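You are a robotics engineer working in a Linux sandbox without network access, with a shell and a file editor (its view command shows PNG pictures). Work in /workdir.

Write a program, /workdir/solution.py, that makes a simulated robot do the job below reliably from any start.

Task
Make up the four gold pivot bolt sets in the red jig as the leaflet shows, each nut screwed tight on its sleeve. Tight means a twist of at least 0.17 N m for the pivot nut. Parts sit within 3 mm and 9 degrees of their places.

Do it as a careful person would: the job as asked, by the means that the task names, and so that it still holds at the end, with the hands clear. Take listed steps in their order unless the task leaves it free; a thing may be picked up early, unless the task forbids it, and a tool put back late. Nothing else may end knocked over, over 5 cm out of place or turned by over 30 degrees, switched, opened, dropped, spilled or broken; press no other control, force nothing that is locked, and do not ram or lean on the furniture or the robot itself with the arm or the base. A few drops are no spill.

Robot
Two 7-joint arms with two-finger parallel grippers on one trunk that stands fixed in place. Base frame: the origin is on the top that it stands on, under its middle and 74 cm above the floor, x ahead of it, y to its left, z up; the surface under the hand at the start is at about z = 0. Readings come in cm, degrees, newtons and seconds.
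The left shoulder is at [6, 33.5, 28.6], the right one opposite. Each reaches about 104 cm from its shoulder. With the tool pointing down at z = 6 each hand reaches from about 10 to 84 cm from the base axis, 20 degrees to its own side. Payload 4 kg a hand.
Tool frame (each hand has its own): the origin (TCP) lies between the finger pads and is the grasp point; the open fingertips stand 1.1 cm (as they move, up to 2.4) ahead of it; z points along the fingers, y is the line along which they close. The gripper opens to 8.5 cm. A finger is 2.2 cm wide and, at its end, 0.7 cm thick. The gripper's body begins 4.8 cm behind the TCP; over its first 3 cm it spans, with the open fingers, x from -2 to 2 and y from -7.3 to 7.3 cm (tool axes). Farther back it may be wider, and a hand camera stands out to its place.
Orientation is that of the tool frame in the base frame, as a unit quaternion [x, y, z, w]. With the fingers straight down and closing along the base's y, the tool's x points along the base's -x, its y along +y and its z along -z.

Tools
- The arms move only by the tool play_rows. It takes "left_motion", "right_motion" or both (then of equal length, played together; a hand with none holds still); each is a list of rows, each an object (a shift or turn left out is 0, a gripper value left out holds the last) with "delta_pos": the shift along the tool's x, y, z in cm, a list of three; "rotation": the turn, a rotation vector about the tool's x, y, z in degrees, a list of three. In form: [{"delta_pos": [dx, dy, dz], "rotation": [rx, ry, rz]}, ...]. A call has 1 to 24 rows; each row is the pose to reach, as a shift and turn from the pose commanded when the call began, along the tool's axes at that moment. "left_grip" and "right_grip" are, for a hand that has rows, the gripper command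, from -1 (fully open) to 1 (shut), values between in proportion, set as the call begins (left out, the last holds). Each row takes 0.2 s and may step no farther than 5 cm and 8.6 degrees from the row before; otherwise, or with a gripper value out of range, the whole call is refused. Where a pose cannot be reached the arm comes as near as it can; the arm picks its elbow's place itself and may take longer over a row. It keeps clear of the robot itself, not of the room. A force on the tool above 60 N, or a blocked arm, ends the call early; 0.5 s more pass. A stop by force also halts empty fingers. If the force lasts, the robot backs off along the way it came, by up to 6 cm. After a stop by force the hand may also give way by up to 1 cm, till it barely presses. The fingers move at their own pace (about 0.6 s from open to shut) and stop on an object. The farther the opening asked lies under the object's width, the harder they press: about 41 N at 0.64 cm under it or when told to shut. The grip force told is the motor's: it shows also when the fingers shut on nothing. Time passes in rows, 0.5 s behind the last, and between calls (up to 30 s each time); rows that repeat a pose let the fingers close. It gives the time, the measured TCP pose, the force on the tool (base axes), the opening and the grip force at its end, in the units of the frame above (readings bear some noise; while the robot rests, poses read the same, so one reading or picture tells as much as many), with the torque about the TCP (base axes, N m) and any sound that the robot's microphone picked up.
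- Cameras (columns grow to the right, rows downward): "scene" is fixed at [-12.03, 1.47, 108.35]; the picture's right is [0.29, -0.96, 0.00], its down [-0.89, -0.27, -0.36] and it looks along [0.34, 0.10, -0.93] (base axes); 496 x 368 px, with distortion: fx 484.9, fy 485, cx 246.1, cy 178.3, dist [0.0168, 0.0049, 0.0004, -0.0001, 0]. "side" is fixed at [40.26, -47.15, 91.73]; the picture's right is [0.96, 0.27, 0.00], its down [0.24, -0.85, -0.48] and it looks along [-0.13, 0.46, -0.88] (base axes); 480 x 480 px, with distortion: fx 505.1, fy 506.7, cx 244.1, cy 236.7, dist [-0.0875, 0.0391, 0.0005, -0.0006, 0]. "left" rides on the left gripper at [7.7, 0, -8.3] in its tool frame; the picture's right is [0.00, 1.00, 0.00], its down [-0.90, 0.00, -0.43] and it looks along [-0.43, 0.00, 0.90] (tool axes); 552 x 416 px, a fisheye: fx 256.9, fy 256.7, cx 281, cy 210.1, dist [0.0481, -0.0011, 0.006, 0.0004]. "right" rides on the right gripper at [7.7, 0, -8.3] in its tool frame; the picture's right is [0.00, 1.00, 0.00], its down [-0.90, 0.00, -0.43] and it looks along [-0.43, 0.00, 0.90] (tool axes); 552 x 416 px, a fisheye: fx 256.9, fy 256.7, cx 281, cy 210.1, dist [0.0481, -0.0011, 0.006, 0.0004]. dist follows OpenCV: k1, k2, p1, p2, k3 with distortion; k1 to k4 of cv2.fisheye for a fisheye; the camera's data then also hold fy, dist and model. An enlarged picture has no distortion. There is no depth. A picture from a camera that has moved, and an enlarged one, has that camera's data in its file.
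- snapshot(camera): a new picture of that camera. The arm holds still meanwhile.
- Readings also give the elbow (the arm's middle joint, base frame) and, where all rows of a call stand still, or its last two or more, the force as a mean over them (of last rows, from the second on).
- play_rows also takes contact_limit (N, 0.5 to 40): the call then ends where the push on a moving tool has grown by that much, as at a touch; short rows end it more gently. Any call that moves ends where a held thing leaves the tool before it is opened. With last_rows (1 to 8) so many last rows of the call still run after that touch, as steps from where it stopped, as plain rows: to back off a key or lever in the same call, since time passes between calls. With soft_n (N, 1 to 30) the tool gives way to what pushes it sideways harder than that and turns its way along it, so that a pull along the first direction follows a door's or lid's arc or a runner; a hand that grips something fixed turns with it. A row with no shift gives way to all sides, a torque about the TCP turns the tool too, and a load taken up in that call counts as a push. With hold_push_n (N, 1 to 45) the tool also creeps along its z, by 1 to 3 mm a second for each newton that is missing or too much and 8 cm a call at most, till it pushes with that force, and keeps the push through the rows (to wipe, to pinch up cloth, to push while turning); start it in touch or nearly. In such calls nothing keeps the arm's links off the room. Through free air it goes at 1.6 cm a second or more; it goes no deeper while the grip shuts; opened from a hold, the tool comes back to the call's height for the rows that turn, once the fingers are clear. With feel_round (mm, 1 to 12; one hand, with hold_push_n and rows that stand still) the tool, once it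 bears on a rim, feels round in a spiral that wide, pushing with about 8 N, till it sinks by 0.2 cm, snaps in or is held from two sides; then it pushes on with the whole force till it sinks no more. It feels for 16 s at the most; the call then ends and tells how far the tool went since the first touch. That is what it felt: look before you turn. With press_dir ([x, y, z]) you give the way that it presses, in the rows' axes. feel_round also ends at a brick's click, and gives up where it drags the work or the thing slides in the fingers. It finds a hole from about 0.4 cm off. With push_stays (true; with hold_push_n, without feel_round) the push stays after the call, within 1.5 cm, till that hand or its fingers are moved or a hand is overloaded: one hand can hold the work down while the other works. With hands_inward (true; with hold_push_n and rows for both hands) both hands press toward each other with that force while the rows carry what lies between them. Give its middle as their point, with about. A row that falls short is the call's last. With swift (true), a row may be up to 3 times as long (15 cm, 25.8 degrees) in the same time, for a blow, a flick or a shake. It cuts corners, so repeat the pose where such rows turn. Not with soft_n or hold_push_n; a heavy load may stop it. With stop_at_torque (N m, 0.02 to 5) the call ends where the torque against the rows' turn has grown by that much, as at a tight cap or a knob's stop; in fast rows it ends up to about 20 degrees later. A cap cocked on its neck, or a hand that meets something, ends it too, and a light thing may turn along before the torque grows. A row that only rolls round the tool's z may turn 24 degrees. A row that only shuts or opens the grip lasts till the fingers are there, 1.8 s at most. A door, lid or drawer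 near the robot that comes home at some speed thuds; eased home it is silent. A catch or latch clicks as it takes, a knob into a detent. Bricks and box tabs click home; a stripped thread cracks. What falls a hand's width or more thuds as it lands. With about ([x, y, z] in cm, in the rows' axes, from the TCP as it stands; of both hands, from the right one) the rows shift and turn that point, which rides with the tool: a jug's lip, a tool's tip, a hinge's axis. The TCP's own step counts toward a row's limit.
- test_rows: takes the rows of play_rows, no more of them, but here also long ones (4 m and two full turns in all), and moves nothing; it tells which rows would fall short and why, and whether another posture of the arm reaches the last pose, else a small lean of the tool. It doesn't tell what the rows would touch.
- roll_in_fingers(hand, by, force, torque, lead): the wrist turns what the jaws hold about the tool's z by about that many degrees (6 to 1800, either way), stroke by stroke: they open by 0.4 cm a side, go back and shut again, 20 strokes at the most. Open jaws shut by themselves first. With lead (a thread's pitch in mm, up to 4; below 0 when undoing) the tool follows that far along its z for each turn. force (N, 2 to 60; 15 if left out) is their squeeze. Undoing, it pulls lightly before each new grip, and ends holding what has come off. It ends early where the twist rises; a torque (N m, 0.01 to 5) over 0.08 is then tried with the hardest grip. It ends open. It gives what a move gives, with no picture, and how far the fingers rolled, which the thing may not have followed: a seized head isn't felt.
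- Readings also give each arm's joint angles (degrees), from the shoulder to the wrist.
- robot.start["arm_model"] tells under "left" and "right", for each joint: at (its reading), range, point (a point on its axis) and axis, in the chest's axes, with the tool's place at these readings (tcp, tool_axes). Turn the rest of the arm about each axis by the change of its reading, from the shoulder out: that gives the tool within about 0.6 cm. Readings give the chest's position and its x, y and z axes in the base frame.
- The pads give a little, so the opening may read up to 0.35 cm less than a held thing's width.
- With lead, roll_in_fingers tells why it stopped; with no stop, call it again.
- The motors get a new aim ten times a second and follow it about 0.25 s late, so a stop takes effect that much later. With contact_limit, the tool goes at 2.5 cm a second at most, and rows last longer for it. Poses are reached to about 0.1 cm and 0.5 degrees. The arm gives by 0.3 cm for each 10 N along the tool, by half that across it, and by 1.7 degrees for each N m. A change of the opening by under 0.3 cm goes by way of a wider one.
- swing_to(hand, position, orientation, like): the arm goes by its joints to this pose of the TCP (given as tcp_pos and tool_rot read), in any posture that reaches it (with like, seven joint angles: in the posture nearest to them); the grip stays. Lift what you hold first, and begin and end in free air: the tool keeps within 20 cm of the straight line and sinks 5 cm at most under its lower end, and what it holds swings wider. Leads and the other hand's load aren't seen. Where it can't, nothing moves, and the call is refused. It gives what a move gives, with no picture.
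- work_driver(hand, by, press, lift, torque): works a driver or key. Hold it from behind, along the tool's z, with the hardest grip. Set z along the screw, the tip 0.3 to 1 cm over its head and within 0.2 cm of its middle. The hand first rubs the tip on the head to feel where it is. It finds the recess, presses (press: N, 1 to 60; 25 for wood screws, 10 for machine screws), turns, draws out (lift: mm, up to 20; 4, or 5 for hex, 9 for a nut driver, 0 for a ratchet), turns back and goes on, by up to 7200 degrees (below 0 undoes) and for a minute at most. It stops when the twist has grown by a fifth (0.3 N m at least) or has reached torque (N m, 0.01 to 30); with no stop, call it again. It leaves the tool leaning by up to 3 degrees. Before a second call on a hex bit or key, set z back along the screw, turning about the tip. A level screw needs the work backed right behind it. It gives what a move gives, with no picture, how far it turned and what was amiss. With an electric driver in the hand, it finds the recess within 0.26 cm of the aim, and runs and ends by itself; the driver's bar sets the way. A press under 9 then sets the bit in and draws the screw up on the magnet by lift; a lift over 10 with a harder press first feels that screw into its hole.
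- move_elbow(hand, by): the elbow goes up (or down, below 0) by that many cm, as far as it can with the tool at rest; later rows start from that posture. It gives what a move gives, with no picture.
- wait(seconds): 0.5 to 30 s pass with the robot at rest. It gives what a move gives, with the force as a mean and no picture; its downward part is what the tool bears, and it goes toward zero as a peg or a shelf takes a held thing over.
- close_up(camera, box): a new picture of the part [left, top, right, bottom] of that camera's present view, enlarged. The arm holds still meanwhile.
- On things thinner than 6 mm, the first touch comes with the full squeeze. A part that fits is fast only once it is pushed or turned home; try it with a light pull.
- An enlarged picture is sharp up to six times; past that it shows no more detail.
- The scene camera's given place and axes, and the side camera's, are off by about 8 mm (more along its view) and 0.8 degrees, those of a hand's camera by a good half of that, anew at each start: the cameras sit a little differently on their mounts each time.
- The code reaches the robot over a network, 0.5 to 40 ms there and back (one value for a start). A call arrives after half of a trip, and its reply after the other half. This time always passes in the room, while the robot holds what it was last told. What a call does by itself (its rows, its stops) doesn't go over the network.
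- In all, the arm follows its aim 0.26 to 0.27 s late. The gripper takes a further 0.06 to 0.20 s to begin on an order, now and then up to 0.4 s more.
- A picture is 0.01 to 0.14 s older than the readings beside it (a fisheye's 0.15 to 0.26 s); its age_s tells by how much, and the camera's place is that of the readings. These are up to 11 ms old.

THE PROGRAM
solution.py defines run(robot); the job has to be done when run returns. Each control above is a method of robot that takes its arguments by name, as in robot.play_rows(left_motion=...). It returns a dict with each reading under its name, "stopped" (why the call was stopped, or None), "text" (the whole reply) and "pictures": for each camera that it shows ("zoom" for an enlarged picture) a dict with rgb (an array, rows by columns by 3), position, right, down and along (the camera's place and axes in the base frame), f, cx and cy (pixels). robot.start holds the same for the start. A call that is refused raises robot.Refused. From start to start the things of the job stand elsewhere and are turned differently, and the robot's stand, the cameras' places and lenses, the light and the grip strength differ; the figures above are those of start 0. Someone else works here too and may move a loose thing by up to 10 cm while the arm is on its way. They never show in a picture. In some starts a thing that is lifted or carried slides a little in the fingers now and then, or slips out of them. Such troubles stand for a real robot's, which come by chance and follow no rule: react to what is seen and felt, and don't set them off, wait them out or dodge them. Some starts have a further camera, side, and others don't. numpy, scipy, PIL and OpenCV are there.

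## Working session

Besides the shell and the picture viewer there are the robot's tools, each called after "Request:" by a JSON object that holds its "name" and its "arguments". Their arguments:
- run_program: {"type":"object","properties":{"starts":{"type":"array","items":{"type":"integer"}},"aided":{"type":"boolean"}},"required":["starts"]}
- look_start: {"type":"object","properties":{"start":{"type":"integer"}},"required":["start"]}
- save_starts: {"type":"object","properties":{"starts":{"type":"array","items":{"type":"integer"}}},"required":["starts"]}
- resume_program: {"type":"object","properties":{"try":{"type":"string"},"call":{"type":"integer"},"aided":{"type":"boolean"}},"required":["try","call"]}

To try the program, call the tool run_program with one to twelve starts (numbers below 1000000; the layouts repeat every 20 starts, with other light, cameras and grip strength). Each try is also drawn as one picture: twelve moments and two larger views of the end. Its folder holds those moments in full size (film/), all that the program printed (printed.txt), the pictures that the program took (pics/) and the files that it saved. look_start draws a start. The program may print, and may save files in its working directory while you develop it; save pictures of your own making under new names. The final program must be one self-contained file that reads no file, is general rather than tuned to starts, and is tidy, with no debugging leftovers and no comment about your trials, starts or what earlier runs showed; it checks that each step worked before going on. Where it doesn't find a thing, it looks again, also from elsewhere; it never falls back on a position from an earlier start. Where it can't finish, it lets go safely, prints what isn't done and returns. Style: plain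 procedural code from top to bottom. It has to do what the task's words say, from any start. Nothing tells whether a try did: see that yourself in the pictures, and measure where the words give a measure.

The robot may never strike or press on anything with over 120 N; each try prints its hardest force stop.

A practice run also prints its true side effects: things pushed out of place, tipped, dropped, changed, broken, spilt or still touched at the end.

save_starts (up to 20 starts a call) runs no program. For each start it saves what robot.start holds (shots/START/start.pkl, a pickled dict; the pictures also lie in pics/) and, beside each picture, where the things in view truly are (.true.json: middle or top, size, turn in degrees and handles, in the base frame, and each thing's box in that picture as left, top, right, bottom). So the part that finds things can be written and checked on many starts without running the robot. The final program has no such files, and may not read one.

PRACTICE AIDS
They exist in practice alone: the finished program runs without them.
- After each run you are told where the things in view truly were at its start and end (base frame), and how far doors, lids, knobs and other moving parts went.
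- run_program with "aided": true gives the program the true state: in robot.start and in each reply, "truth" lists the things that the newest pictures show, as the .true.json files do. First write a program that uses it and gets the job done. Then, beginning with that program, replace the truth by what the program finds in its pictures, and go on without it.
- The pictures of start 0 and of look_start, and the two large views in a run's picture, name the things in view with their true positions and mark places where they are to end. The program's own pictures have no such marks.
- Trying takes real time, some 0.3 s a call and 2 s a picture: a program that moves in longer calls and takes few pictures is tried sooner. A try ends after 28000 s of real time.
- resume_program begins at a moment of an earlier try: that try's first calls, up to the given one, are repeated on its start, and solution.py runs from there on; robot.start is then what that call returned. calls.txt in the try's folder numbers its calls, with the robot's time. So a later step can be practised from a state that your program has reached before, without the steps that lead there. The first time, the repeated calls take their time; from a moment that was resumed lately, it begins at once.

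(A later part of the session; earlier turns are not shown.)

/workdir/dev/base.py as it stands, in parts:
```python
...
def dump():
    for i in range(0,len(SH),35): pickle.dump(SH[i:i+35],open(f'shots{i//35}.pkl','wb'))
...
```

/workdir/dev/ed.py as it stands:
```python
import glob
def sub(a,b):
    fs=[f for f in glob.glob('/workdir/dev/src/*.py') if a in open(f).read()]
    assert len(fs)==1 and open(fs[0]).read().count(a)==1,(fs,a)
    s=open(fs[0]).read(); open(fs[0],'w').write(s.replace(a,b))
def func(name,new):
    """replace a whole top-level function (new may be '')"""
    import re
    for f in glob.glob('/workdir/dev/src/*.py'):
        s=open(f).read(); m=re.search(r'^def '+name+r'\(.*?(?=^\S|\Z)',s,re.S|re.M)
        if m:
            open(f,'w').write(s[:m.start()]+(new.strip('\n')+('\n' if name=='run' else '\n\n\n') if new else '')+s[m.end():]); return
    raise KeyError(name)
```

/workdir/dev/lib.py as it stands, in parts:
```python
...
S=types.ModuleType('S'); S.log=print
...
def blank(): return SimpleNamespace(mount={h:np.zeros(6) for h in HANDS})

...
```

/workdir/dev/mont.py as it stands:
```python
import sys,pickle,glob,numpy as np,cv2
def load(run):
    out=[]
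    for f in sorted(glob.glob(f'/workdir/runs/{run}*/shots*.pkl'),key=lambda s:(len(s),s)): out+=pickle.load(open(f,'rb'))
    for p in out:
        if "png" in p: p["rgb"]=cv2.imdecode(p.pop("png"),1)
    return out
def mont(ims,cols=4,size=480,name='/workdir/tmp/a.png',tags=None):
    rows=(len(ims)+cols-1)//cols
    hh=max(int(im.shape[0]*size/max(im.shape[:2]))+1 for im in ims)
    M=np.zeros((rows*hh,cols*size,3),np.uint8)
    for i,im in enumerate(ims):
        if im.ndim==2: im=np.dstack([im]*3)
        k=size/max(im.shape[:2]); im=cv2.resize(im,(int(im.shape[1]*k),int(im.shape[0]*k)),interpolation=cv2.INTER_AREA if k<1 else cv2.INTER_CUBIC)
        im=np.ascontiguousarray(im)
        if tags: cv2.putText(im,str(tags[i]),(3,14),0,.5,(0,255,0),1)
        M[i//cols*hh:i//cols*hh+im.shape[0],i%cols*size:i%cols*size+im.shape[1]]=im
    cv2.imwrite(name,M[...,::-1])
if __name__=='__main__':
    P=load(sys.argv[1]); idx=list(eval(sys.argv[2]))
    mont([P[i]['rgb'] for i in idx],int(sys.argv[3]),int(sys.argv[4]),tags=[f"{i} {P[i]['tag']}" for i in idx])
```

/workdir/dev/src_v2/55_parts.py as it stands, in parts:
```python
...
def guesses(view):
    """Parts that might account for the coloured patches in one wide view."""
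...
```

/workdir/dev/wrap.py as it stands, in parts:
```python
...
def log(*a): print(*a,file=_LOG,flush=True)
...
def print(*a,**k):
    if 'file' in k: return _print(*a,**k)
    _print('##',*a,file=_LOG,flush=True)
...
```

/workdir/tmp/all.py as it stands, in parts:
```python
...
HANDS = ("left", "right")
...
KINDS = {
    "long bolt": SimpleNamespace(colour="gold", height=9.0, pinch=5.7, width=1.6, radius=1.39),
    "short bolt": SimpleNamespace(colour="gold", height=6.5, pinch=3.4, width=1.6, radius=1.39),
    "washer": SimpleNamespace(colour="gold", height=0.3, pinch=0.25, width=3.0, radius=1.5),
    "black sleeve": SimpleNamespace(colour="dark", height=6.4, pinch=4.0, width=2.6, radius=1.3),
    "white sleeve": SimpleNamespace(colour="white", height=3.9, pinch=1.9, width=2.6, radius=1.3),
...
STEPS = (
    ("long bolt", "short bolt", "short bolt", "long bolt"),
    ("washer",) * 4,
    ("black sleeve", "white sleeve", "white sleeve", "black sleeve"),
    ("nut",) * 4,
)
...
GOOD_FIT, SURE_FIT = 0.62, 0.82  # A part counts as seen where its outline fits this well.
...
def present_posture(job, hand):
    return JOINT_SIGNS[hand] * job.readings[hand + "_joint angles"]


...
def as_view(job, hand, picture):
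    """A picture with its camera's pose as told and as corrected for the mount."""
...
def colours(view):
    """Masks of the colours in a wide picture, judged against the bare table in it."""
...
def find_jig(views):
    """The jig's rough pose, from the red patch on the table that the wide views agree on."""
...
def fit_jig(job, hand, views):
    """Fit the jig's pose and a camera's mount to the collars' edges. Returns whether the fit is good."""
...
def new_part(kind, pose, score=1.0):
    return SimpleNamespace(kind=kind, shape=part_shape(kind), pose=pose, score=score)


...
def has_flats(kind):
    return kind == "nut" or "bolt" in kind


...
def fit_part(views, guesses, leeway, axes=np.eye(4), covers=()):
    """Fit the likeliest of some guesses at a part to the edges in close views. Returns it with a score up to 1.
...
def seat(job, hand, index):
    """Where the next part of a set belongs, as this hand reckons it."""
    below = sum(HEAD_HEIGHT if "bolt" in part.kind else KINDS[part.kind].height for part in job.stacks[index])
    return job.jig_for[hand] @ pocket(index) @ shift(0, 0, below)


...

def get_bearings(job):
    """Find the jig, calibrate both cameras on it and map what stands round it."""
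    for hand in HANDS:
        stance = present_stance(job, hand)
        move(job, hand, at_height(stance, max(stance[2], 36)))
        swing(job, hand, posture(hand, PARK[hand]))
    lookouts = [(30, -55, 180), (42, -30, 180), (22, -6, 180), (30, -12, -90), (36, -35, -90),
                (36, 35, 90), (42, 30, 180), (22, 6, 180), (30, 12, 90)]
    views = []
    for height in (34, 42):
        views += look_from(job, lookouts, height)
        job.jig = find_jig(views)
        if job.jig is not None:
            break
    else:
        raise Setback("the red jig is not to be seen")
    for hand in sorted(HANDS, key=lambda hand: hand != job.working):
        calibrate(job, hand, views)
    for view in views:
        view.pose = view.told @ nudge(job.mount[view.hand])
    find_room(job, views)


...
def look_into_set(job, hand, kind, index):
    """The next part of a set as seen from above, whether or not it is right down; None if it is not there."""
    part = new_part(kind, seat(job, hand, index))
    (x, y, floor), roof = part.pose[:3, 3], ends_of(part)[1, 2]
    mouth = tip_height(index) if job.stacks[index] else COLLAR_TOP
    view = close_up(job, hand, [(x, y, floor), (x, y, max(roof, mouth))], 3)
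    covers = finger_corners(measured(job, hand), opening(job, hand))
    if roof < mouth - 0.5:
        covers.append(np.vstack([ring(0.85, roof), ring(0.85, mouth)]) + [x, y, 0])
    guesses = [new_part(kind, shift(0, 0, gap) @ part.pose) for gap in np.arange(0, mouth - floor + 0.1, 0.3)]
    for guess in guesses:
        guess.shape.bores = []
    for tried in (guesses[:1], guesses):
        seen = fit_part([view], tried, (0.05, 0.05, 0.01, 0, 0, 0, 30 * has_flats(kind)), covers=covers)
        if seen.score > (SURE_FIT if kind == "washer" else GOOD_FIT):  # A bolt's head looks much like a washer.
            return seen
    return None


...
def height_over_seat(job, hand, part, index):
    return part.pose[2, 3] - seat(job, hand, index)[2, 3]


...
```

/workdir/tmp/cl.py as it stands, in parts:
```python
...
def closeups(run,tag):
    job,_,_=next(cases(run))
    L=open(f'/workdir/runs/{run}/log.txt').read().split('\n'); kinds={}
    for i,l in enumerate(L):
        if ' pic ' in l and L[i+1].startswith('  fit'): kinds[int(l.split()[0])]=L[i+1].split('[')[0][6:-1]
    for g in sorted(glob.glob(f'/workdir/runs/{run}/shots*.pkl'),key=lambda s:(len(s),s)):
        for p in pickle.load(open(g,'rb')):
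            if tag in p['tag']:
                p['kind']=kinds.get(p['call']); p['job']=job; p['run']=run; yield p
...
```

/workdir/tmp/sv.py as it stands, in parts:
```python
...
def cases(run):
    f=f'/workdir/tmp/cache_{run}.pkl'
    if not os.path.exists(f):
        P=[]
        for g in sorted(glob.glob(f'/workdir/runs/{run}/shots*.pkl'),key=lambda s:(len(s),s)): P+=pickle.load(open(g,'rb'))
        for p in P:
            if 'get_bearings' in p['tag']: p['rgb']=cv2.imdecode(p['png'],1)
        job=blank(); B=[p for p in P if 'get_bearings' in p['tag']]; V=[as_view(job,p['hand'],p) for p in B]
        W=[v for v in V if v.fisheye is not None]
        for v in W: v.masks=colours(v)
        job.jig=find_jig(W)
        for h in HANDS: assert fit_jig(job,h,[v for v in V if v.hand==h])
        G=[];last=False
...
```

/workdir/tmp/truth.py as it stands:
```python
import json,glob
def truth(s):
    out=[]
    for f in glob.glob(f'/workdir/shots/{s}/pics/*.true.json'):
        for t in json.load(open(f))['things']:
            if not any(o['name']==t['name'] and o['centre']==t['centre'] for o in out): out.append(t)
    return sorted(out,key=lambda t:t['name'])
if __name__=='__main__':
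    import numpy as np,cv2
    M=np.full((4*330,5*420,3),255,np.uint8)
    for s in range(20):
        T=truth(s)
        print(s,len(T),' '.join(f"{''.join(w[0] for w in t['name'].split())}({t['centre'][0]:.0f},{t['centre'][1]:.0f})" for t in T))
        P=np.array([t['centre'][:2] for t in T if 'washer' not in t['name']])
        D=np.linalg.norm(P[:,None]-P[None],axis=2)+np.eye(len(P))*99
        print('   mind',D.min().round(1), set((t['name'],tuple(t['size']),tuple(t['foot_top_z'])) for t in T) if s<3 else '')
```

```bash
cd /workdir && for d in runs/01[234]_*; do echo $(basename $d) $(grep -E "^real" $d/log.txt) pics $(grep -c " pic " $d/log.txt) robot $(grep -oE " t [0-9.]+ " $d/log.txt | tail -1) calls $(grep -oE "^[0-9]+ " $d/log.txt | tail -1) film $(ls $d/film 2>/dev/null| wc -l) npics $(ls $d/pics | wc -l) $(du -sm $d | cut -f1)MB; done | sort -k3 -n | tail -24; df -h /workdir | tail -1; cat runs/014_start59/printed.txt | tail -5; ls runs/014_start58 | grep -v -E "fit_|shots"
```

```text
012_start38 real 1567 cpu 80 pics 98 robot t 1469.1 calls 881 film 12 npics 204 67MB
013_start50 real 1572 cpu 73 pics 86 robot t 1413.0 calls 824 film 12 npics 180 61MB
012_start45 real 1580 cpu 79 pics 86 robot t 1471.5 calls 868 film 12 npics 180 63MB
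013_start46 real 1591 cpu 76 pics 90 robot t 1452.1 calls 872 film 12 npics 188 64MB
013_start42 real 1616 cpu 69 pics 88 robot t 1490.7 calls 866 film 12 npics 184 63MB
013_start44 real 1619 cpu 70 pics 98 robot t 1460.7 calls 874 film 12 npics 204 69MB
012_start37 real 1626 cpu 83 pics 100 robot t 1524.3 calls 902 film 12 npics 208 70MB
013_start41 real 1628 cpu 85 pics 100 robot t 1463.6 calls 881 film 12 npics 208 69MB
012_start56 real 1636 cpu 80 pics 88 robot t 1496.3 calls 860 film 12 npics 184 64MB
012_start47 real 1639 cpu 95 pics 100 robot t 1506.7 calls 896 film 12 npics 208 70MB
012_start35 real 1655 cpu 88 pics 106 robot t 1544.6 calls 913 film 12 npics 220 72MB
013_start51 real 1675 cpu 85 pics 100 robot t 1550.5 calls 899 film 12 npics 208 71MB
012_start40 real 1754 cpu 104 pics 107 robot t 1611.0 calls 939 film 12 npics 222 73MB
013_start52 real 1959 cpu 106 pics 150 robot t 1821.0 calls 1093 film 12 npics 308 101MB
012_start42 real 2176 cpu 67 pics 105 robot t 2011.6 calls 1076 film 12 npics 218 73MB
013_start48 real 2400 cpu 180 pics 214 robot t 2428.6 calls 1423 film 12 npics 436 140MB
014_start61 real 2511 cpu 217 pics 162 robot t 2084.1 calls 1183 film 12 npics 332 110MB
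014_start63 real 2674 cpu 253 pics 162 robot t 2068.2 calls 1186 film 12 npics 332 107MB
014_start60 real 2720 cpu 232 pics 192 robot t 2240.4 calls 1314 film 12 npics 392 124MB
014_start58 real 2768 cpu 229 pics 195 robot t 2363.6 calls 1335 film 12 npics 398 126MB
014_start65 real 2863 cpu 267 pics 188 robot t 2218.2 calls 1293 film 12 npics 384 118MB
014_start66 real 3125 cpu 311 pics 227 robot t 2569.6 calls 1513 film 12 npics 462 146MB
014_start64 real 3255 cpu 339 pics 262 robot t 2759.4 calls 1606 film 0 npics 532 177MB
014_start59 real 3456 cpu 433 pics 322 robot t 3012.4 calls 1711 film 0 npics 652 215MB
/dev/vda        252G  7.2G   75G   9% /
calls.txt
film
film.png
log.txt
pics
printed.txt
solution.py
```

```bash
cd /workdir && for d in runs/014_* runs/013_start48 runs/012_start42; do echo $(basename $d) first $(stat -c %y $d/solution.py | cut -c12-19) shots0 $(stat -c %y $d/shots0.pkl | cut -c12-19) log $(stat -c %y $d/log.txt | cut -c12-19) film $(stat -c %y $d/film.png 2>/dev/null| cut -c12-19) $(grep -E "^real" $d/log.txt) pics $(grep -c " pic " $d/log.txt) robot $(grep -oE " t [0-9.]+ " $d/log.txt | tail -1); done; for s in 54 55 57 62 59 64; do echo; tail -c 300 runs/014_start$s/printed.txt; tail -1 runs/014_start$s/log.txt | cut -c1-150; done
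```

```text
014_start54 first 18:57:19 shots0 18:59:59 log 19:58:00 film pics 466 robot t 3303.3
014_start55 first 18:56:54 shots0 18:59:41 log 19:58:01 film pics 304 robot t 3005.7
014_start57 first 18:58:42 shots0 19:01:49 log 19:58:01 film pics 413 robot t 3152.3
014_start58 first 18:58:38 shots0 19:01:52 log 19:44:59 film 00:00:00 real 2768 cpu 229 pics 195 robot t 2363.6
014_start59 first 18:57:24 shots0 19:00:14 log 19:55:02 film real 3456 cpu 433 pics 322 robot t 3012.4
014_start60 first 18:57:31 shots0 19:00:14 log 19:42:53 film 00:00:00 real 2720 cpu 232 pics 192 robot t 2240.4
014_start61 first 18:56:55 shots0 18:59:44 log 19:38:49 film 00:00:00 real 2511 cpu 217 pics 162 robot t 2084.1
014_start62 first 18:58:28 shots0 19:01:31 log 19:58:04 film pics 358 robot t 3095.8
014_start63 first 18:56:52 shots0 18:59:45 log 19:41:30 film 00:00:00 real 2674 cpu 253 pics 162 robot t 2068.2
014_start64 first 18:56:53 shots0 18:59:46 log 19:51:11 film real 3255 cpu 339 pics 262 robot t 2759.4
014_start65 first 18:58:15 shots0 19:01:12 log 19:46:00 film 00:00:00 real 2863 cpu 267 pics 188 robot t 2218.2
014_start66 first 18:57:30 shots0 19:00:14 log 19:49:37 film 00:00:00 real 3125 cpu 311 pics 227 robot t 2569.6
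013_start48 first 18:00:49 shots0 18:04:12 log 18:40:50 film 00:00:00 real 2400 cpu 180 pics 214 robot t 2428.6
012_start42 first 17:03:35 shots0 17:06:40 log 17:39:52 film 00:00:00 real 2176 cpu 67 pics 105 robot t 2011.6

1947 survey/look_from pic 465

1728 screw_down/set_grip R  motion=1 grip=1.0 t 3005.7 [33.92, 4.4, 8.38] yl -34.4 -0.4 F [0.6, -0.2, -0.6] Tz 0.01 w 2.4 g 33.0 q [15, 61, -72, 99, 6

1825 travel/rise L  motion=2 t 3152.3 [28.96, -7.25, 14.77] yl 89.8 -0.0 F [-0.5, 1.2, 0.2] Tz -0.05 w 8.48 g 0.0 q [59, 31, -2, 97, 1, 53, 29]

1786 travel/rise L  motion=7 t 3095.8 [43.59, -23.5, 15.16] yl -17.2 -0.1 F [-0.2, -0.6, -0.1] Tz 0.01 w 2.41 g 32.4 q [56, 60, -1, 35, 1, 84, 141]

real 3456 cpu 433

real 3255 cpu 339
```

```bash
cd /workdir && grep -l "does not take the torque" runs/01*/log.txt; grep -n -E "^##|=====|turned" runs/014_start55/log.txt | cut -c1-150 | tail -16; python3 - <<'E'
import re,glob
for d in sorted(glob.glob('runs/01[1234]_*')):
    m=0
    for l in open(d+'/log.txt'):
        q=re.search(r' q \[([^\]]*)\]',l)
        if q and 'get_bear' not in l:
            v=abs(int(q.group(1).split(',')[2]))
            if v>m: m,ll=v,l
    if m>25: print(d,m,ll[:40])
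E
```

```text
runs/010_start23/log.txt
runs/010_start26/log.txt
runs/010_start27/log.txt
runs/010_start28/log.txt
runs/012_start42/log.txt
runs/014_start55/log.txt
1513:===== black sleeve 0
1666:===== white sleeve 1
1702:===== white sleeve 2
1738:===== black sleeve 3
1808:===== nut 0
1829:## Set 1: INJECTED nut [46.  2. 15.] f=0.00.
1830:===== nut 0
1981:  turned 2160.0 2069.9999999999995
2004:===== nut 1
2086:  turned 2160.0 2069.9999999999995
2108:===== nut 2
2160:## Set 3: INJECTED nut [34.  4. 15.] f=1.00.
2161:===== nut 2
2193:  turned 360.0 0.0
2224:## Set 3: the nut does not take the torque.
2225:===== nut 2
runs/011_start21 84 597 try_adding/screw_down L  motion=8 t 
runs/011_start23 80 570 try_adding/screw_down R  motion=8 t 
runs/011_start24 85 907 try_adding/screw_down L  motion=8 t 
runs/011_start29 88 896 let_go/rise L  motion=3 t 1521.2 [28
runs/011_start30 86 881 try_adding/screw_down L  motion=8 t 
runs/011_start31 85 473 try_adding/screw_down L  motion=8 t 
runs/012_start33 84 745 try_adding/screw_down L  motion=8 t 
runs/012_start34 81 551 try_adding/screw_down L  motion=8 t 
runs/012_start35 86 841 try_adding/screw_down L  motion=8 t 
runs/012_start37 86 828 try_adding/screw_down L  motion=8 t 
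runs/012_start38 84 806 try_adding/screw_down R  motion=8 t 
runs/012_start39 84 466 try_adding/screw_down L  motion=8 t 
runs/012_start40 84 547 try_adding/screw_down L  motion=8 t 
runs/012_start42 86 1050 try_adding/screw_down R  motion=8 t
runs/012_start45 84 474 try_adding/screw_down R  motion=8 t 
runs/012_start47 79 636 try_adding/screw_down R  motion=8 t 
runs/012_start56 82 483 try_adding/screw_down R  motion=8 t 
runs/013_start32 87 762 try_adding/screw_down L  motion=8 t 
runs/013_start41 85 529 try_adding/screw_down L  motion=8 t 
runs/013_start42 84 795 try_adding/screw_down R  motion=8 t 
runs/013_start43 78 555 try_adding/screw_down R  motion=8 t 
runs/013_start44 84 516 try_adding/screw_down R  motion=8 t 
runs/013_start46 84 475 try_adding/screw_down R  motion=8 t 
runs/013_start48 84 773 try_adding/screw_down L  motion=8 t 
runs/013_start49 84 476 try_adding/screw_down L  motion=8 t 
runs/013_start50 86 752 try_adding/screw_down L  motion=8 t 
runs/013_start51 84 535 try_adding/screw_down L  motion=8 t 
runs/013_start52 84 528 try_adding/screw_down L  motion=8 t 
runs/013_start53 86 813 let_go/rise L  motion=3 t 1396.9 [34
runs/014_start55 81 1535 try_adding/screw_down L  motion=8 t
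runs/014_start57 70 1657 try_adding/screw_down L  motion=8 s
runs/014_start58 84 1260 try_adding/screw_down R  motion=8 t
runs/014_start59 85 1449 try_adding/screw_down L  motion=8 t
runs/014_start60 85 901 try_adding/screw_down L  motion=8 t 
runs/014_start61 84 825 try_adding/screw_down L  motion=8 t 
runs/014_start62 79 1650 try_adding/screw_down L  motion=8 t
runs/014_start63 78 903 try_adding/screw_down R  motion=8 t 
runs/014_start64 85 1531 try_adding/screw_down L  motion=8 t
runs/014_start65 85 773 try_adding/screw_down R  motion=8 t 
runs/014_start66 85 1437 try_adding/screw_down L  motion=8 t
```

```bash
cd /workdir && dev/lg 014_start55 2161 2200 170 | sed -E 's/ q \[[^]]*\]//'; echo ...; dev/lg 014_start55 2218 2260 170 | sed -E 's/ q \[[^]]*\]//'
```

```text
===== nut 2
1643 let_go/set_grip L  n1 grip=0.21 [33.98,4.33,15.04] yl -135.6 0.1 F [0.8,0.1,-0.6] Tz -0.02 w 3.37
1644 travel/swing L swing_to [42.99,32.03,40.03] yl -179.7 0.1 F [0.6,0.5,-0.3] Tz 0.01 w 3.37
1645 travel/set_grip L  n1 grip=-1.0 [42.97,32.06,39.99] yl 179.8 0.1 F [-0.3,-0.7,0.5] Tz -0.02 w 8.53
1646 travel/swing R swing_to [49.14,-24.54,27.41] yl 176.6 -0.1 F [-0.6,0.4,0.6] Tz 0.0 w 8.52
1647 travel/swing R swing_to [33.95,4.4,14.3] yl -156.9 -0.1 F [-0.3,-0.3,0.2] Tz -0.02 w 8.52
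1648 travel/set_grip R  n1 grip=-1.0 [34.01,4.39,14.34] yl -157.0 -0.0 F [-0.2,0.3,-0.1] Tz -0.02 w 8.52
1649 find_in_set/look_into_set pic 302
  fit nut [ -0.13   0.03   0.     0.    -0.     0.   -20.09] share 0.62 score 0.73
    truth err [-0.1   0.04 -0.75] yaw -4.1 
1650 add_part/try_adding R  n19 [33.96,4.28,14.39] yl -20.0 0.2 F [-0.1,-0.3,-0.2] Tz 0.03 w 8.52
1651 close_on/set_grip R  n1 grip=0.08 [33.96,4.27,14.38] yl -20.0 0.2 F [0.6,0.1,-0.6] Tz 0.02 w 3.88
1652 try_adding/close_on R  n3 [33.98,4.3,11.15] yl -20.0 0.2 F [-0.5,-0.1,-0.3] Tz 0.0 w 3.88
1653 try_adding/close_on R  n12 contact=6 [34.14,4.36,8.46] yl -20.0 -0.3 F [0.4,1.1,0.0] Tz -0.02 w 3.88
1654 close_on/set_grip R  n1 grip=1.0 [34.12,4.34,8.46] yl -20.0 -0.3 F [-0.1,-0.1,0.5] Tz 0.01 w 2.39
1655 try_adding/screw_down R  n24 stop_at=0.1 [34.11,4.28,8.47] yl -55.9 -0.1 F [1.1,-0.1,-0.3] Tz 0.03 w 2.39
1656 try_adding/screw_down R  n24 stop_at=0.1 [34.0,4.24,8.43] yl -91.9 -0.1 F [1.0,1.3,0.1] Tz 0.05 w 2.39
1657 try_adding/screw_down R  n24 stop_at=0.1 [34.06,4.21,8.53] yl -128.0 0.3 F [0.7,-0.3,-0.5] Tz -0.01 w 2.39
1658 try_adding/screw_down R  n24 stop_at=0.1 [33.98,4.29,8.46] yl -164.0 0.3 F [0.3,1.0,-0.2] Tz 0.01 w 2.39
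1659 try_adding/screw_down R  n24 stop_at=0.1 [33.95,4.33,8.38] yl 160.0 0.1 F [-0.9,1.4,0.0] Tz -0.01 w 2.39
1660 screw_down/set_grip R  n1 grip=0.15 [33.98,4.24,8.25] yl 160.0 0.1 F [-0.5,-0.4,-0.3] Tz 0.02 w 3.66
1661 try_adding/screw_down R  n8 [34.16,4.33,8.44] yl -20.0 -0.2 F [-1.1,-0.6,-0.1] Tz 0.01 w 3.66
1662 screw_down/set_grip R  n1 grip=1.0 [34.08,4.33,8.4] yl -20.0 -0.2 F [-0.3,0.7,-0.4] Tz 0.05 w 2.41
1663 try_adding/screw_down R  n24 stop_at=0.1 [34.08,4.29,8.38] yl -56.2 -0.1 F [0.7,-0.1,0.4] Tz 0.04 w 2.41
1664 try_adding/screw_down R  n24 stop_at=0.1 [34.05,4.23,8.37] yl -92.1 -0.1 F [-0.3,-0.8,3.4] Tz 0.02 w 2.41
1665 try_adding/screw_down R  n24 stop_at=0.1 [34.04,4.25,8.36] yl -128.0 0.3 F [-0.1,0.0,3.3] Tz 0.03 w 2.41
1666 try_adding/screw_down R  n24 stop_at=0.1 [34.01,4.24,8.34] yl -164.1 0.4 F [-1.4,1.3,2.7] Tz 0.03 w 2.41
1667 try_adding/screw_down R  n24 stop_at=0.1 [33.98,4.29,8.31] yl 160.1 0.2 F [-2.5,1.7,2.3] Tz 0.1 w 2.41
1668 screw_down/set_grip R  n1 grip=0.15 [34.0,4.2,8.19] yl 160.1 0.2 F [-0.4,0.6,-0.4] Tz 0.01 w 3.62
1669 try_adding/screw_down R  n8 [34.14,4.29,8.22] yl -19.8 -0.1 F [-0.3,-0.7,-1.1] Tz 0.01 w 3.62
1670 screw_down/set_grip R  n1 grip=1.0 [34.12,4.27,8.3] yl -19.8 -0.1 F [-0.7,0.2,2.3] Tz 0.03 w 2.41
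1671 try_adding/screw_down R  n24 stop_at=0.1 [34.12,4.27,8.3] yl -20.7 -0.1 F [0.7,0.2,0.6] Tz -0.01 w 2.41 stopped in row 2 (right hand): the 
  turned 360.0 0.0
1672 screw_down/tighten R  n4 [34.11,4.27,8.3] yl -21.6 -0.1 F [-0.5,-0.5,0.1] Tz 0.07 w 2.41
1673 screw_down/tighten R  n4 [34.11,4.26,8.3] yl -22.3 -0.1 F [-0.4,-0.3,0.5] Tz 0.17 w 2.41
1674 screw_down/tighten R  n4 [34.1,4.26,8.3] yl -23.5 -0.0 F [0.0,0.3,-0.8] Tz 0.15 w 2.41
1675 screw_down/tighten R  n4 [34.07,4.25,8.3] yl -24.2 0.1 F [2.0,-0.1,1.1] Tz 0.17 w 2.41
1676 screw_down/tighten R  n4 [34.07,4.24,8.31] yl -25.7 -0.1 F [0.1,0.0,-2.7] Tz 0.18 w 2.41
1677 screw_down/tighten R  n4 [34.07,4.25,8.31] yl -26.2 -0.1 F [0.5,-0.3,0.2] Tz 0.13 w 2.41
1678 screw_down/tighten R  n4 [34.07,4.25,8.31] yl -27.5 -0.1 F [0.3,-0.1,0.4] Tz 0.17 w 2.41
...
1696 screw_down/tighten R  n4 [34.08,4.26,8.31] yl -45.6 -0.0 F [-0.1,-3.2,0.8] Tz 0.12 w 2.41
1697 screw_down/tighten R  n4 [34.07,4.29,8.31] yl -46.3 0.2 F [-0.2,-2.9,0.5] Tz 0.16 w 2.41
1698 screw_down/tighten R  n4 [34.07,4.29,8.32] yl -47.6 0.3 F [-0.2,-1.3,-0.3] Tz 0.14 w 2.41
1699 screw_down/tighten R  n4 [34.07,4.28,8.32] yl -48.3 0.1 F [0.9,-0.6,-1.2] Tz 0.13 w 2.41
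1700 screw_down/tighten R  n4 [34.08,4.28,8.32] yl -49.4 0.2 F [0.2,-0.7,0.7] Tz 0.06 w 2.41
1701 screw_down/tighten R  n4 [34.12,4.27,8.32] yl -50.4 -0.1 F [-2.5,-1.4,0.1] Tz 0.14 w 2.41
## Set 3: the nut does not take the torque.
===== nut 2
1702 let_go/set_grip R  n1 grip=0.08 [34.14,4.28,8.31] yl -50.9 -0.1 F [0.1,0.2,-0.2] Tz 0.01 w 3.88
1703 let_go/rise R  n5 [34.12,4.19,14.74] yl -50.9 0.2 F [-0.3,0.4,0.1] Tz 0.01 w 3.88
1704 travel/swing R swing_to [33.54,3.89,24.79] yl -156.9 0.0 F [0.0,-0.9,-0.2] Tz 0.01 w 3.88
1705 travel/swing R swing_to [33.98,4.36,14.28] yl -156.8 0.0 F [0.6,0.4,0.0] Tz 0.0 w 3.88
1706 travel/set_grip R  n1 grip=-1.0 [33.96,4.36,14.28] yl -156.8 0.0 F [0.3,-0.2,0.1] Tz 0.01 w 8.52
1707 find_in_set/look_into_set pic 303
  fit nut [ 0.01  0.01  0.    0.   -0.    0.   25.52] share 0.64 score 0.71
    truth err [ 0.04  0.02 -0.55] yaw 15.5 
1708 add_part/try_adding R  n17 [34.06,4.29,14.36] yl -34.6 -0.2 F [0.3,0.5,-0.4] Tz -0.01 w 8.52
1709 close_on/set_grip R  n1 grip=0.08 [34.07,4.3,14.35] yl -34.6 -0.1 F [0.2,0.0,-0.1] Tz 0.01 w 3.97
1710 try_adding/close_on R  n3 [33.89,4.31,11.16] yl -34.6 0.1 F [-0.2,0.0,0.3] Tz 0.0 w 3.92
1711 try_adding/close_on R  n12 contact=6 [34.0,4.23,8.57] yl -34.6 0.2 F [-0.1,-0.9,-0.1] Tz -0.01 w 3.98
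1712 close_on/set_grip R  n1 grip=1.0 [34.01,4.24,8.59] yl -34.6 0.2 F [-0.4,0.6,0.5] Tz 0.01 w 2.67
1713 try_adding/screw_down R  n24 stop_at=0.1 [34.01,4.25,8.56] yl -70.5 -0.0 F [-0.5,-0.7,1.6] Tz -0.01 w 2.41
1714 try_adding/screw_down R  n24 stop_at=0.1 [34.02,4.31,8.55] yl -106.3 0.2 F [-1.0,-0.2,1.8] Tz 0.02 w 2.41
1715 try_adding/screw_down R  n24 stop_at=0.1 [33.99,4.31,8.52] yl -142.4 -0.1 F [0.2,-3.0,2.8] Tz 0.03 w 2.41
1716 try_adding/screw_down R  n24 stop_at=0.1 [34.05,4.33,8.51] yl -178.6 0.3 F [-2.1,-3.6,3.4] Tz 0.01 w 2.41
1717 try_adding/screw_down R  n24 stop_at=0.1 [33.97,4.33,8.47] yl 145.4 -0.1 F [0.3,-3.0,0.7] Tz 0.0 w 2.41
1718 screw_down/set_grip R  n1 grip=0.15 [33.97,4.47,8.48] yl 145.4 -0.0 F [-0.3,0.0,1.0] Tz -0.02 w 3.59
1719 try_adding/screw_down R  n8 [33.98,4.36,8.41] yl -34.4 0.2 F [0.4,0.4,-0.2] Tz -0.01 w 3.59
1720 screw_down/set_grip R  n1 grip=1.0 [33.98,4.36,8.44] yl -34.4 0.2 F [-0.1,-0.9,0.9] Tz -0.02 w 2.39
1721 try_adding/screw_down R  n24 stop_at=0.1 [33.96,4.35,8.41] yl -70.5 0.2 F [2.2,0.0,2.6] Tz 0.02 w 2.39
1722 try_adding/screw_down R  n24 stop_at=0.1 [34.01,4.34,8.39] yl -106.5 -0.0 F [2.4,-0.6,0.4] Tz 0.0 w 2.39
1723 try_adding/screw_down R  n24 stop_at=0.1 [34.04,4.32,8.39] yl -142.6 -0.1 F [2.0,-2.3,0.7] Tz 0.03 w 2.39
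1724 try_adding/screw_down R  n24 stop_at=0.1 [33.96,4.3,8.36] yl -178.6 -0.3 F [2.0,-3.9,1.1] Tz 0.03 w 2.39
1725 try_adding/screw_down R  n24 stop_at=0.1 [33.98,4.34,8.34] yl 145.4 -0.1 F [1.2,-4.0,1.5] Tz 0.02 w 2.39
1726 screw_down/set_grip R  n1 grip=0.15 [33.97,4.35,8.34] yl 145.4 -0.2 F [0.0,-0.1,-0.5] Tz 0.01 w 3.62
1727 try_adding/screw_down R  n8 [33.93,4.42,8.37] yl -34.4 -0.5 F [-0.6,0.2,0.2] Tz -0.01 w 3.62
1728 screw_down/set_grip R  n1 grip=1.0 [33.92,4.4,8.38] yl -34.4 -0.4 F [0.6,-0.2,-0.6] Tz 0.01 w 2.4
```

```bash
cd /workdir/tmp && export OMP_NUM_THREADS=1 OPENBLAS_NUM_THREADS=1 OPENCV_FOR_THREADS_NUM=1; cat t2.py | head -30; cat ../dev/lib.py; cat fs.py
```

```text
import sys; sys.path.insert(0,'/workdir/dev')
from lib import *
import time,pickle
def prep(run,n=None):
    P=load(run)[:n]; job=blank()
    V=[as_view(job,p['hand'],p) for p in P]
    W=[v for v in V if v.fisheye is not None]
    for v in W: v.masks=colours(v)
    job.jig=find_jig(W)
    for h in HANDS: assert fit_jig(job,h,[v for v in V if v.hand==h])
    for v in V: v.pose=v.told@nudge(job.mount[v.hand])
    return job,W
if __name__=='__main__':
  ims=[]
  for run in sys.argv[1:]:
    job,W=prep(run)
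    G=apply(job.jig,grid(np.arange(50,-40,-.2),np.arange(70,-70,-.2),0))
    seen=votes(W,'seen',G)+1e-3
    im=np.dstack([votes(W,'gold',G)/seen,votes(W,'table',G)/seen*.6,votes(W,'white',G)/seen])
    ims.append((im*255).astype(np.uint8))
  mont(ims,2,700)
import sys,glob; sys.path[:0]=['/workdir/dev','/workdir/tmp']
from mont import load,mont
from truth import truth
import types
S=types.ModuleType('S'); S.log=print
exec(compile(''.join(open(f).read() for f in sorted(glob.glob('/workdir/dev/src/*.py'))),'/workdir/tmp/all.py','exec'),S.__dict__)
open('/workdir/tmp/all.py','w').write(''.join(open(f).read() for f in sorted(glob.glob('/workdir/dev/src/*.py'))))
globals().update({k:v for k,v in S.__dict__.items() if not k.startswith('__')})
np.set_printoptions(suppress=True,linewidth=200,precision=3)
def blank(): return SimpleNamespace(mount={h:np.zeros(6) for h in HANDS})

DR=[]
def _drawn(O,tag):
  for view,_,px,_ in O:
    im=np.ascontiguousarray(view.rgb.astype(np.uint8))
    for u in px: cv2.circle(im,tuple((u*16).round().astype(int).tolist()),16,(0,255,0),-1,cv2.LINE_AA,4)
    cv2.putText(im,tag,(3,25),0,.9,(0,255,255),2); DR.append(im)
    del DR[:-40]
S._drawn=_drawn
import os
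S.TANG=float(os.environ.get('TANG',.7))
import sys,re,glob,collections
import numpy as np
# fit score statistics per caller / kind / truth
D=collections.defaultdict(list)
for f in sorted(sum([glob.glob(f'/workdir/runs/{r}_*/log.txt') for r in sys.argv[1:]],[])):
    L=open(f).read().split('\n'); who=None
    for i,l in enumerate(L):
        m=re.match(r'(\d+) (\S+) pic',l)
        if m: who=m[2].split('/')[-1]; call=m[1]
        m=re.match(r'  fit (.*?) \[(.*)\] share (\S+) score (\S+)',l)
        if m and 'truth err' in L[i+1]:
            e=np.array(re.search(r'\[(.*?)\]',L[i+1])[1].split(),float)
            D[who,m[1],np.linalg.norm(e)<.45].append(((float(m[3])+float(m[4]))/2,np.linalg.norm(e[:2]),f.split('/')[-2].replace('start',''),call))
for k in sorted(D):
    v=sorted(D[k],reverse=not k[2]); print(k,len(v),'med %.2f'%np.median([x[0] for x in v]),' '.join(f'{x[0]:.2f}({x[2]}:{x[3]})' for x in v[:3]),'maxerr %.2f'%max(x[1] for x in v) if k[2] else '')
```

```bash
cd /workdir/tmp && export OMP_NUM_THREADS=1 OPENBLAS_NUM_THREADS=1 OPENCV_FOR_THREADS_NUM=1; python3 fs.py 011 012 013 014 | grep look_into
cat > li.py <<'E'
# replay look_into_set pictures offline, for every height guess
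from t2 import *
import re
S.log=lambda *a:0; S._versus_truth=lambda *a:0
np.set_printoptions(legacy='1.25')
def looks(run):
    f=f'/workdir/tmp/li_{run}.pkl'
    if not os.path.exists(f):
        P=[]
        for g in sorted(glob.glob(f'/workdir/runs/{run}/shots*.pkl'),key=lambda s:(len(s),s)): P+=pickle.load(open(g,'rb'))
        job=blank(); B=[dict(p,rgb=cv2.imdecode(p['png'],1)) for p in P if 'get_bearings' in p['tag']]; V=[as_view(job,p['hand'],p) for p in B]
        W=[v for v in V if v.fisheye is not None]
        for v in W: v.masks=colours(v)
        job.jig=find_jig(W); job.jig_for={}
        for h in HANDS[::-1]: assert fit_jig(job,h,[v for v in V if v.hand==h]); job.jig_for[h]=job.jig
        what={}
        for l in open(f'/workdir/runs/{run}/log.txt'):
            if l.startswith('====='): cur=l[6:-3],int(l[-2])
            elif 'look_into_set pic' in l: what[int(l.split()[0])]=cur
        pickle.dump((job.__dict__,[(p,*what[p['call']]) for p in P if p['call'] in what]),open(f,'wb'))
    d,L=pickle.load(open(f,'rb')); job=SimpleNamespace(**d)
    for p,kind,i in L:
        job.readings=p['readings']; n=[s[i] for s in STEPS].index(kind)
        job.stacks=[[new_part(s[k],np.eye(4)) for s in STEPS[:n]] for k in range(4)]
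        S.close_up=lambda job,h,*a:as_view(job,h,dict(p,rgb=cv2.imdecode(p['png'],1)))
        st=seat(job,p['hand'],i)
        T=[t['centre'][2]-KINDS[kind].height/2-st[2,3] for t in p['truth'] if t['name'].replace('pivot ','')==kind and np.linalg.norm(st[:2,3]-t['centre'][:2])<.7]
        yield job,p,kind,i,(T[0] if T else None)
if __name__=='__main__':
  for run in sys.argv[1:]:
    n=0
    for job,p,kind,i,true in looks(run):
        s=look_into_set(job,p['hand'],kind,i); h=s and height_over_seat(job,p['hand'],s,i); n+=1
        if (s is None)!=(true is None) or s and abs(h-true)>.25 or true and true>.2: print(run,p['call'],p['tag'][:8],kind,i,'true',true and round(true,2),'seen',s and (round(h,2),round(s.score,2)),flush=True)
    print(run,n,end='; ',flush=True)
E
cd ../dev; python3 - <<'E'
from ed import *
sub("""    for tried in (guesses[:1], guesses):
        seen = fit_part([view], tried, (0.05, 0.05, 0.01, 0, 0, 0, 30 * has_flats(kind)), covers=covers)
        if seen.score > (SURE_FIT if kind == "washer" else GOOD_FIT):  # A bolt's head looks much like a washer.
            return seen
    return None
""","""    seen = fit_part([view], guesses, (0.05, 0.05, 0.01, 0, 0, 0, 30 * has_flats(kind)), covers=covers)
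    needed = SURE_FIT if kind == "washer" else GOOD_FIT  # A bolt's head looks much like a washer.
    return seen if seen.score > needed else None
""")
E
cd ../tmp; R=($(cd ../runs; ls -d 014_* 013_* 012_start42)); (timeout 560 python3 li.py ${R[@]:0:13} > la.txt 2>&1 & timeout 560 python3 li.py ${R[@]:13} > lb.txt 2>&1; wait); cat la.txt lb.txt
```

```text
('look_into_set', 'black sleeve', np.False_) 76 med 0.37 0.42(014_62:884) 0.42(014_62:884) 0.41(014_62:1233) 
('look_into_set', 'black sleeve', np.True_) 80 med 0.90 0.75(011_21:574) 0.75(014_59:1296) 0.78(013_49:450) maxerr 0.17
('look_into_set', 'long bolt', np.False_) 52 med 0.35 0.46(014_64:317) 0.46(014_64:317) 0.46(011_24:296) 
('look_into_set', 'long bolt', np.True_) 84 med 0.84 0.71(014_58:146) 0.72(012_37:148) 0.73(011_30:239) maxerr 0.14
('look_into_set', 'nut', np.False_) 118 med 0.43 0.68(014_55:1649) 0.68(014_55:1707) 0.57(014_58:985) 
('look_into_set', 'nut', np.True_) 158 med 0.92 0.78(014_66:1297) 0.79(013_32:738) 0.79(014_59:1615) maxerr 0.27
('look_into_set', 'short bolt', np.False_) 64 med 0.43 0.54(014_63:178) 0.53(014_55:294) 0.52(014_55:294) 
('look_into_set', 'short bolt', np.True_) 84 med 0.80 0.68(014_58:173) 0.68(014_59:266) 0.69(011_31:181) maxerr 0.16
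('look_into_set', 'washer', np.False_) 181 med 0.61 0.69(014_59:989) 0.69(014_59:989) 0.67(014_59:785) 
('look_into_set', 'washer', np.True_) 163 med 0.99 0.93(014_64:734) 0.94(013_52:290) 0.94(014_66:696) maxerr 0.18
('look_into_set', 'white sleeve', np.False_) 124 med 0.37 0.45(014_64:993) 0.45(014_64:993) 0.44(014_58:665) 
('look_into_set', 'white sleeve', np.True_) 82 med 0.97 0.81(014_55:1296) 0.88(012_37:413) 0.89(012_40:469) maxerr 0.24
012_start42 314 try_addi black sleeve 0 true -0.3 seen (-0.0, 0.83)
012_start42 339 try_addi white sleeve 1 true -0.35 seen (-0.0, 0.9)
012_start42 364 try_addi white sleeve 2 true -0.35 seen (-0.0, 0.94)
012_start42 539 try_addi nut 0 true -0.35 seen (-0.02, 0.85)
012_start42 755 try_addi nut 1 true -0.35 seen (-0.0, 0.84)
012_start42 902 try_addi nut 2 true -0.35 seen (-0.0, 0.83)
012_start42 26; 013_start32 643 try_addi nut 1 true -0.05 seen (0.3, 0.8)
013_start32 738 try_addi nut 2 true -0.05 seen (0.3, 0.81)
013_start32 16; 013_start41 785 try_addi nut 2 true -0.05 seen (0.3, 0.87)
013_start41 18; 013_start42 16; 013_start43 719 try_addi nut 2 true -0.05 seen (0.3, 0.94)
013_start43 16; 013_start44 407 try_addi white sleeve 2 true -0.05 seen (0.3, 0.91)
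013_start44 18; 013_start46 16; 013_start48 30; 013_start49 740 try_addi nut 2 true -0.05 seen (0.3, 0.91)
013_start49 16; 013_start50 16; 013_start51 18; 013_start52 24; 013_start53 16; 014_start54 50; 014_start55 36; 014_start57 41; 014_start58 985 find_in_ nut 1 true 1.15 seen (1.2, 0.95)
014_start58 29; 014_start59 39; 014_start60 28; 014_start61 991 try_addi nut 1 true -0.05 seen (0.3, 0.83)
014_start61 24; 014_start62 39; 014_start63 24; 014_start64 36; 014_start65 28; 014_start66 1413 try_addi nut 2 true -0.05 seen (0.3, 0.86)
014_start66 30; 
```

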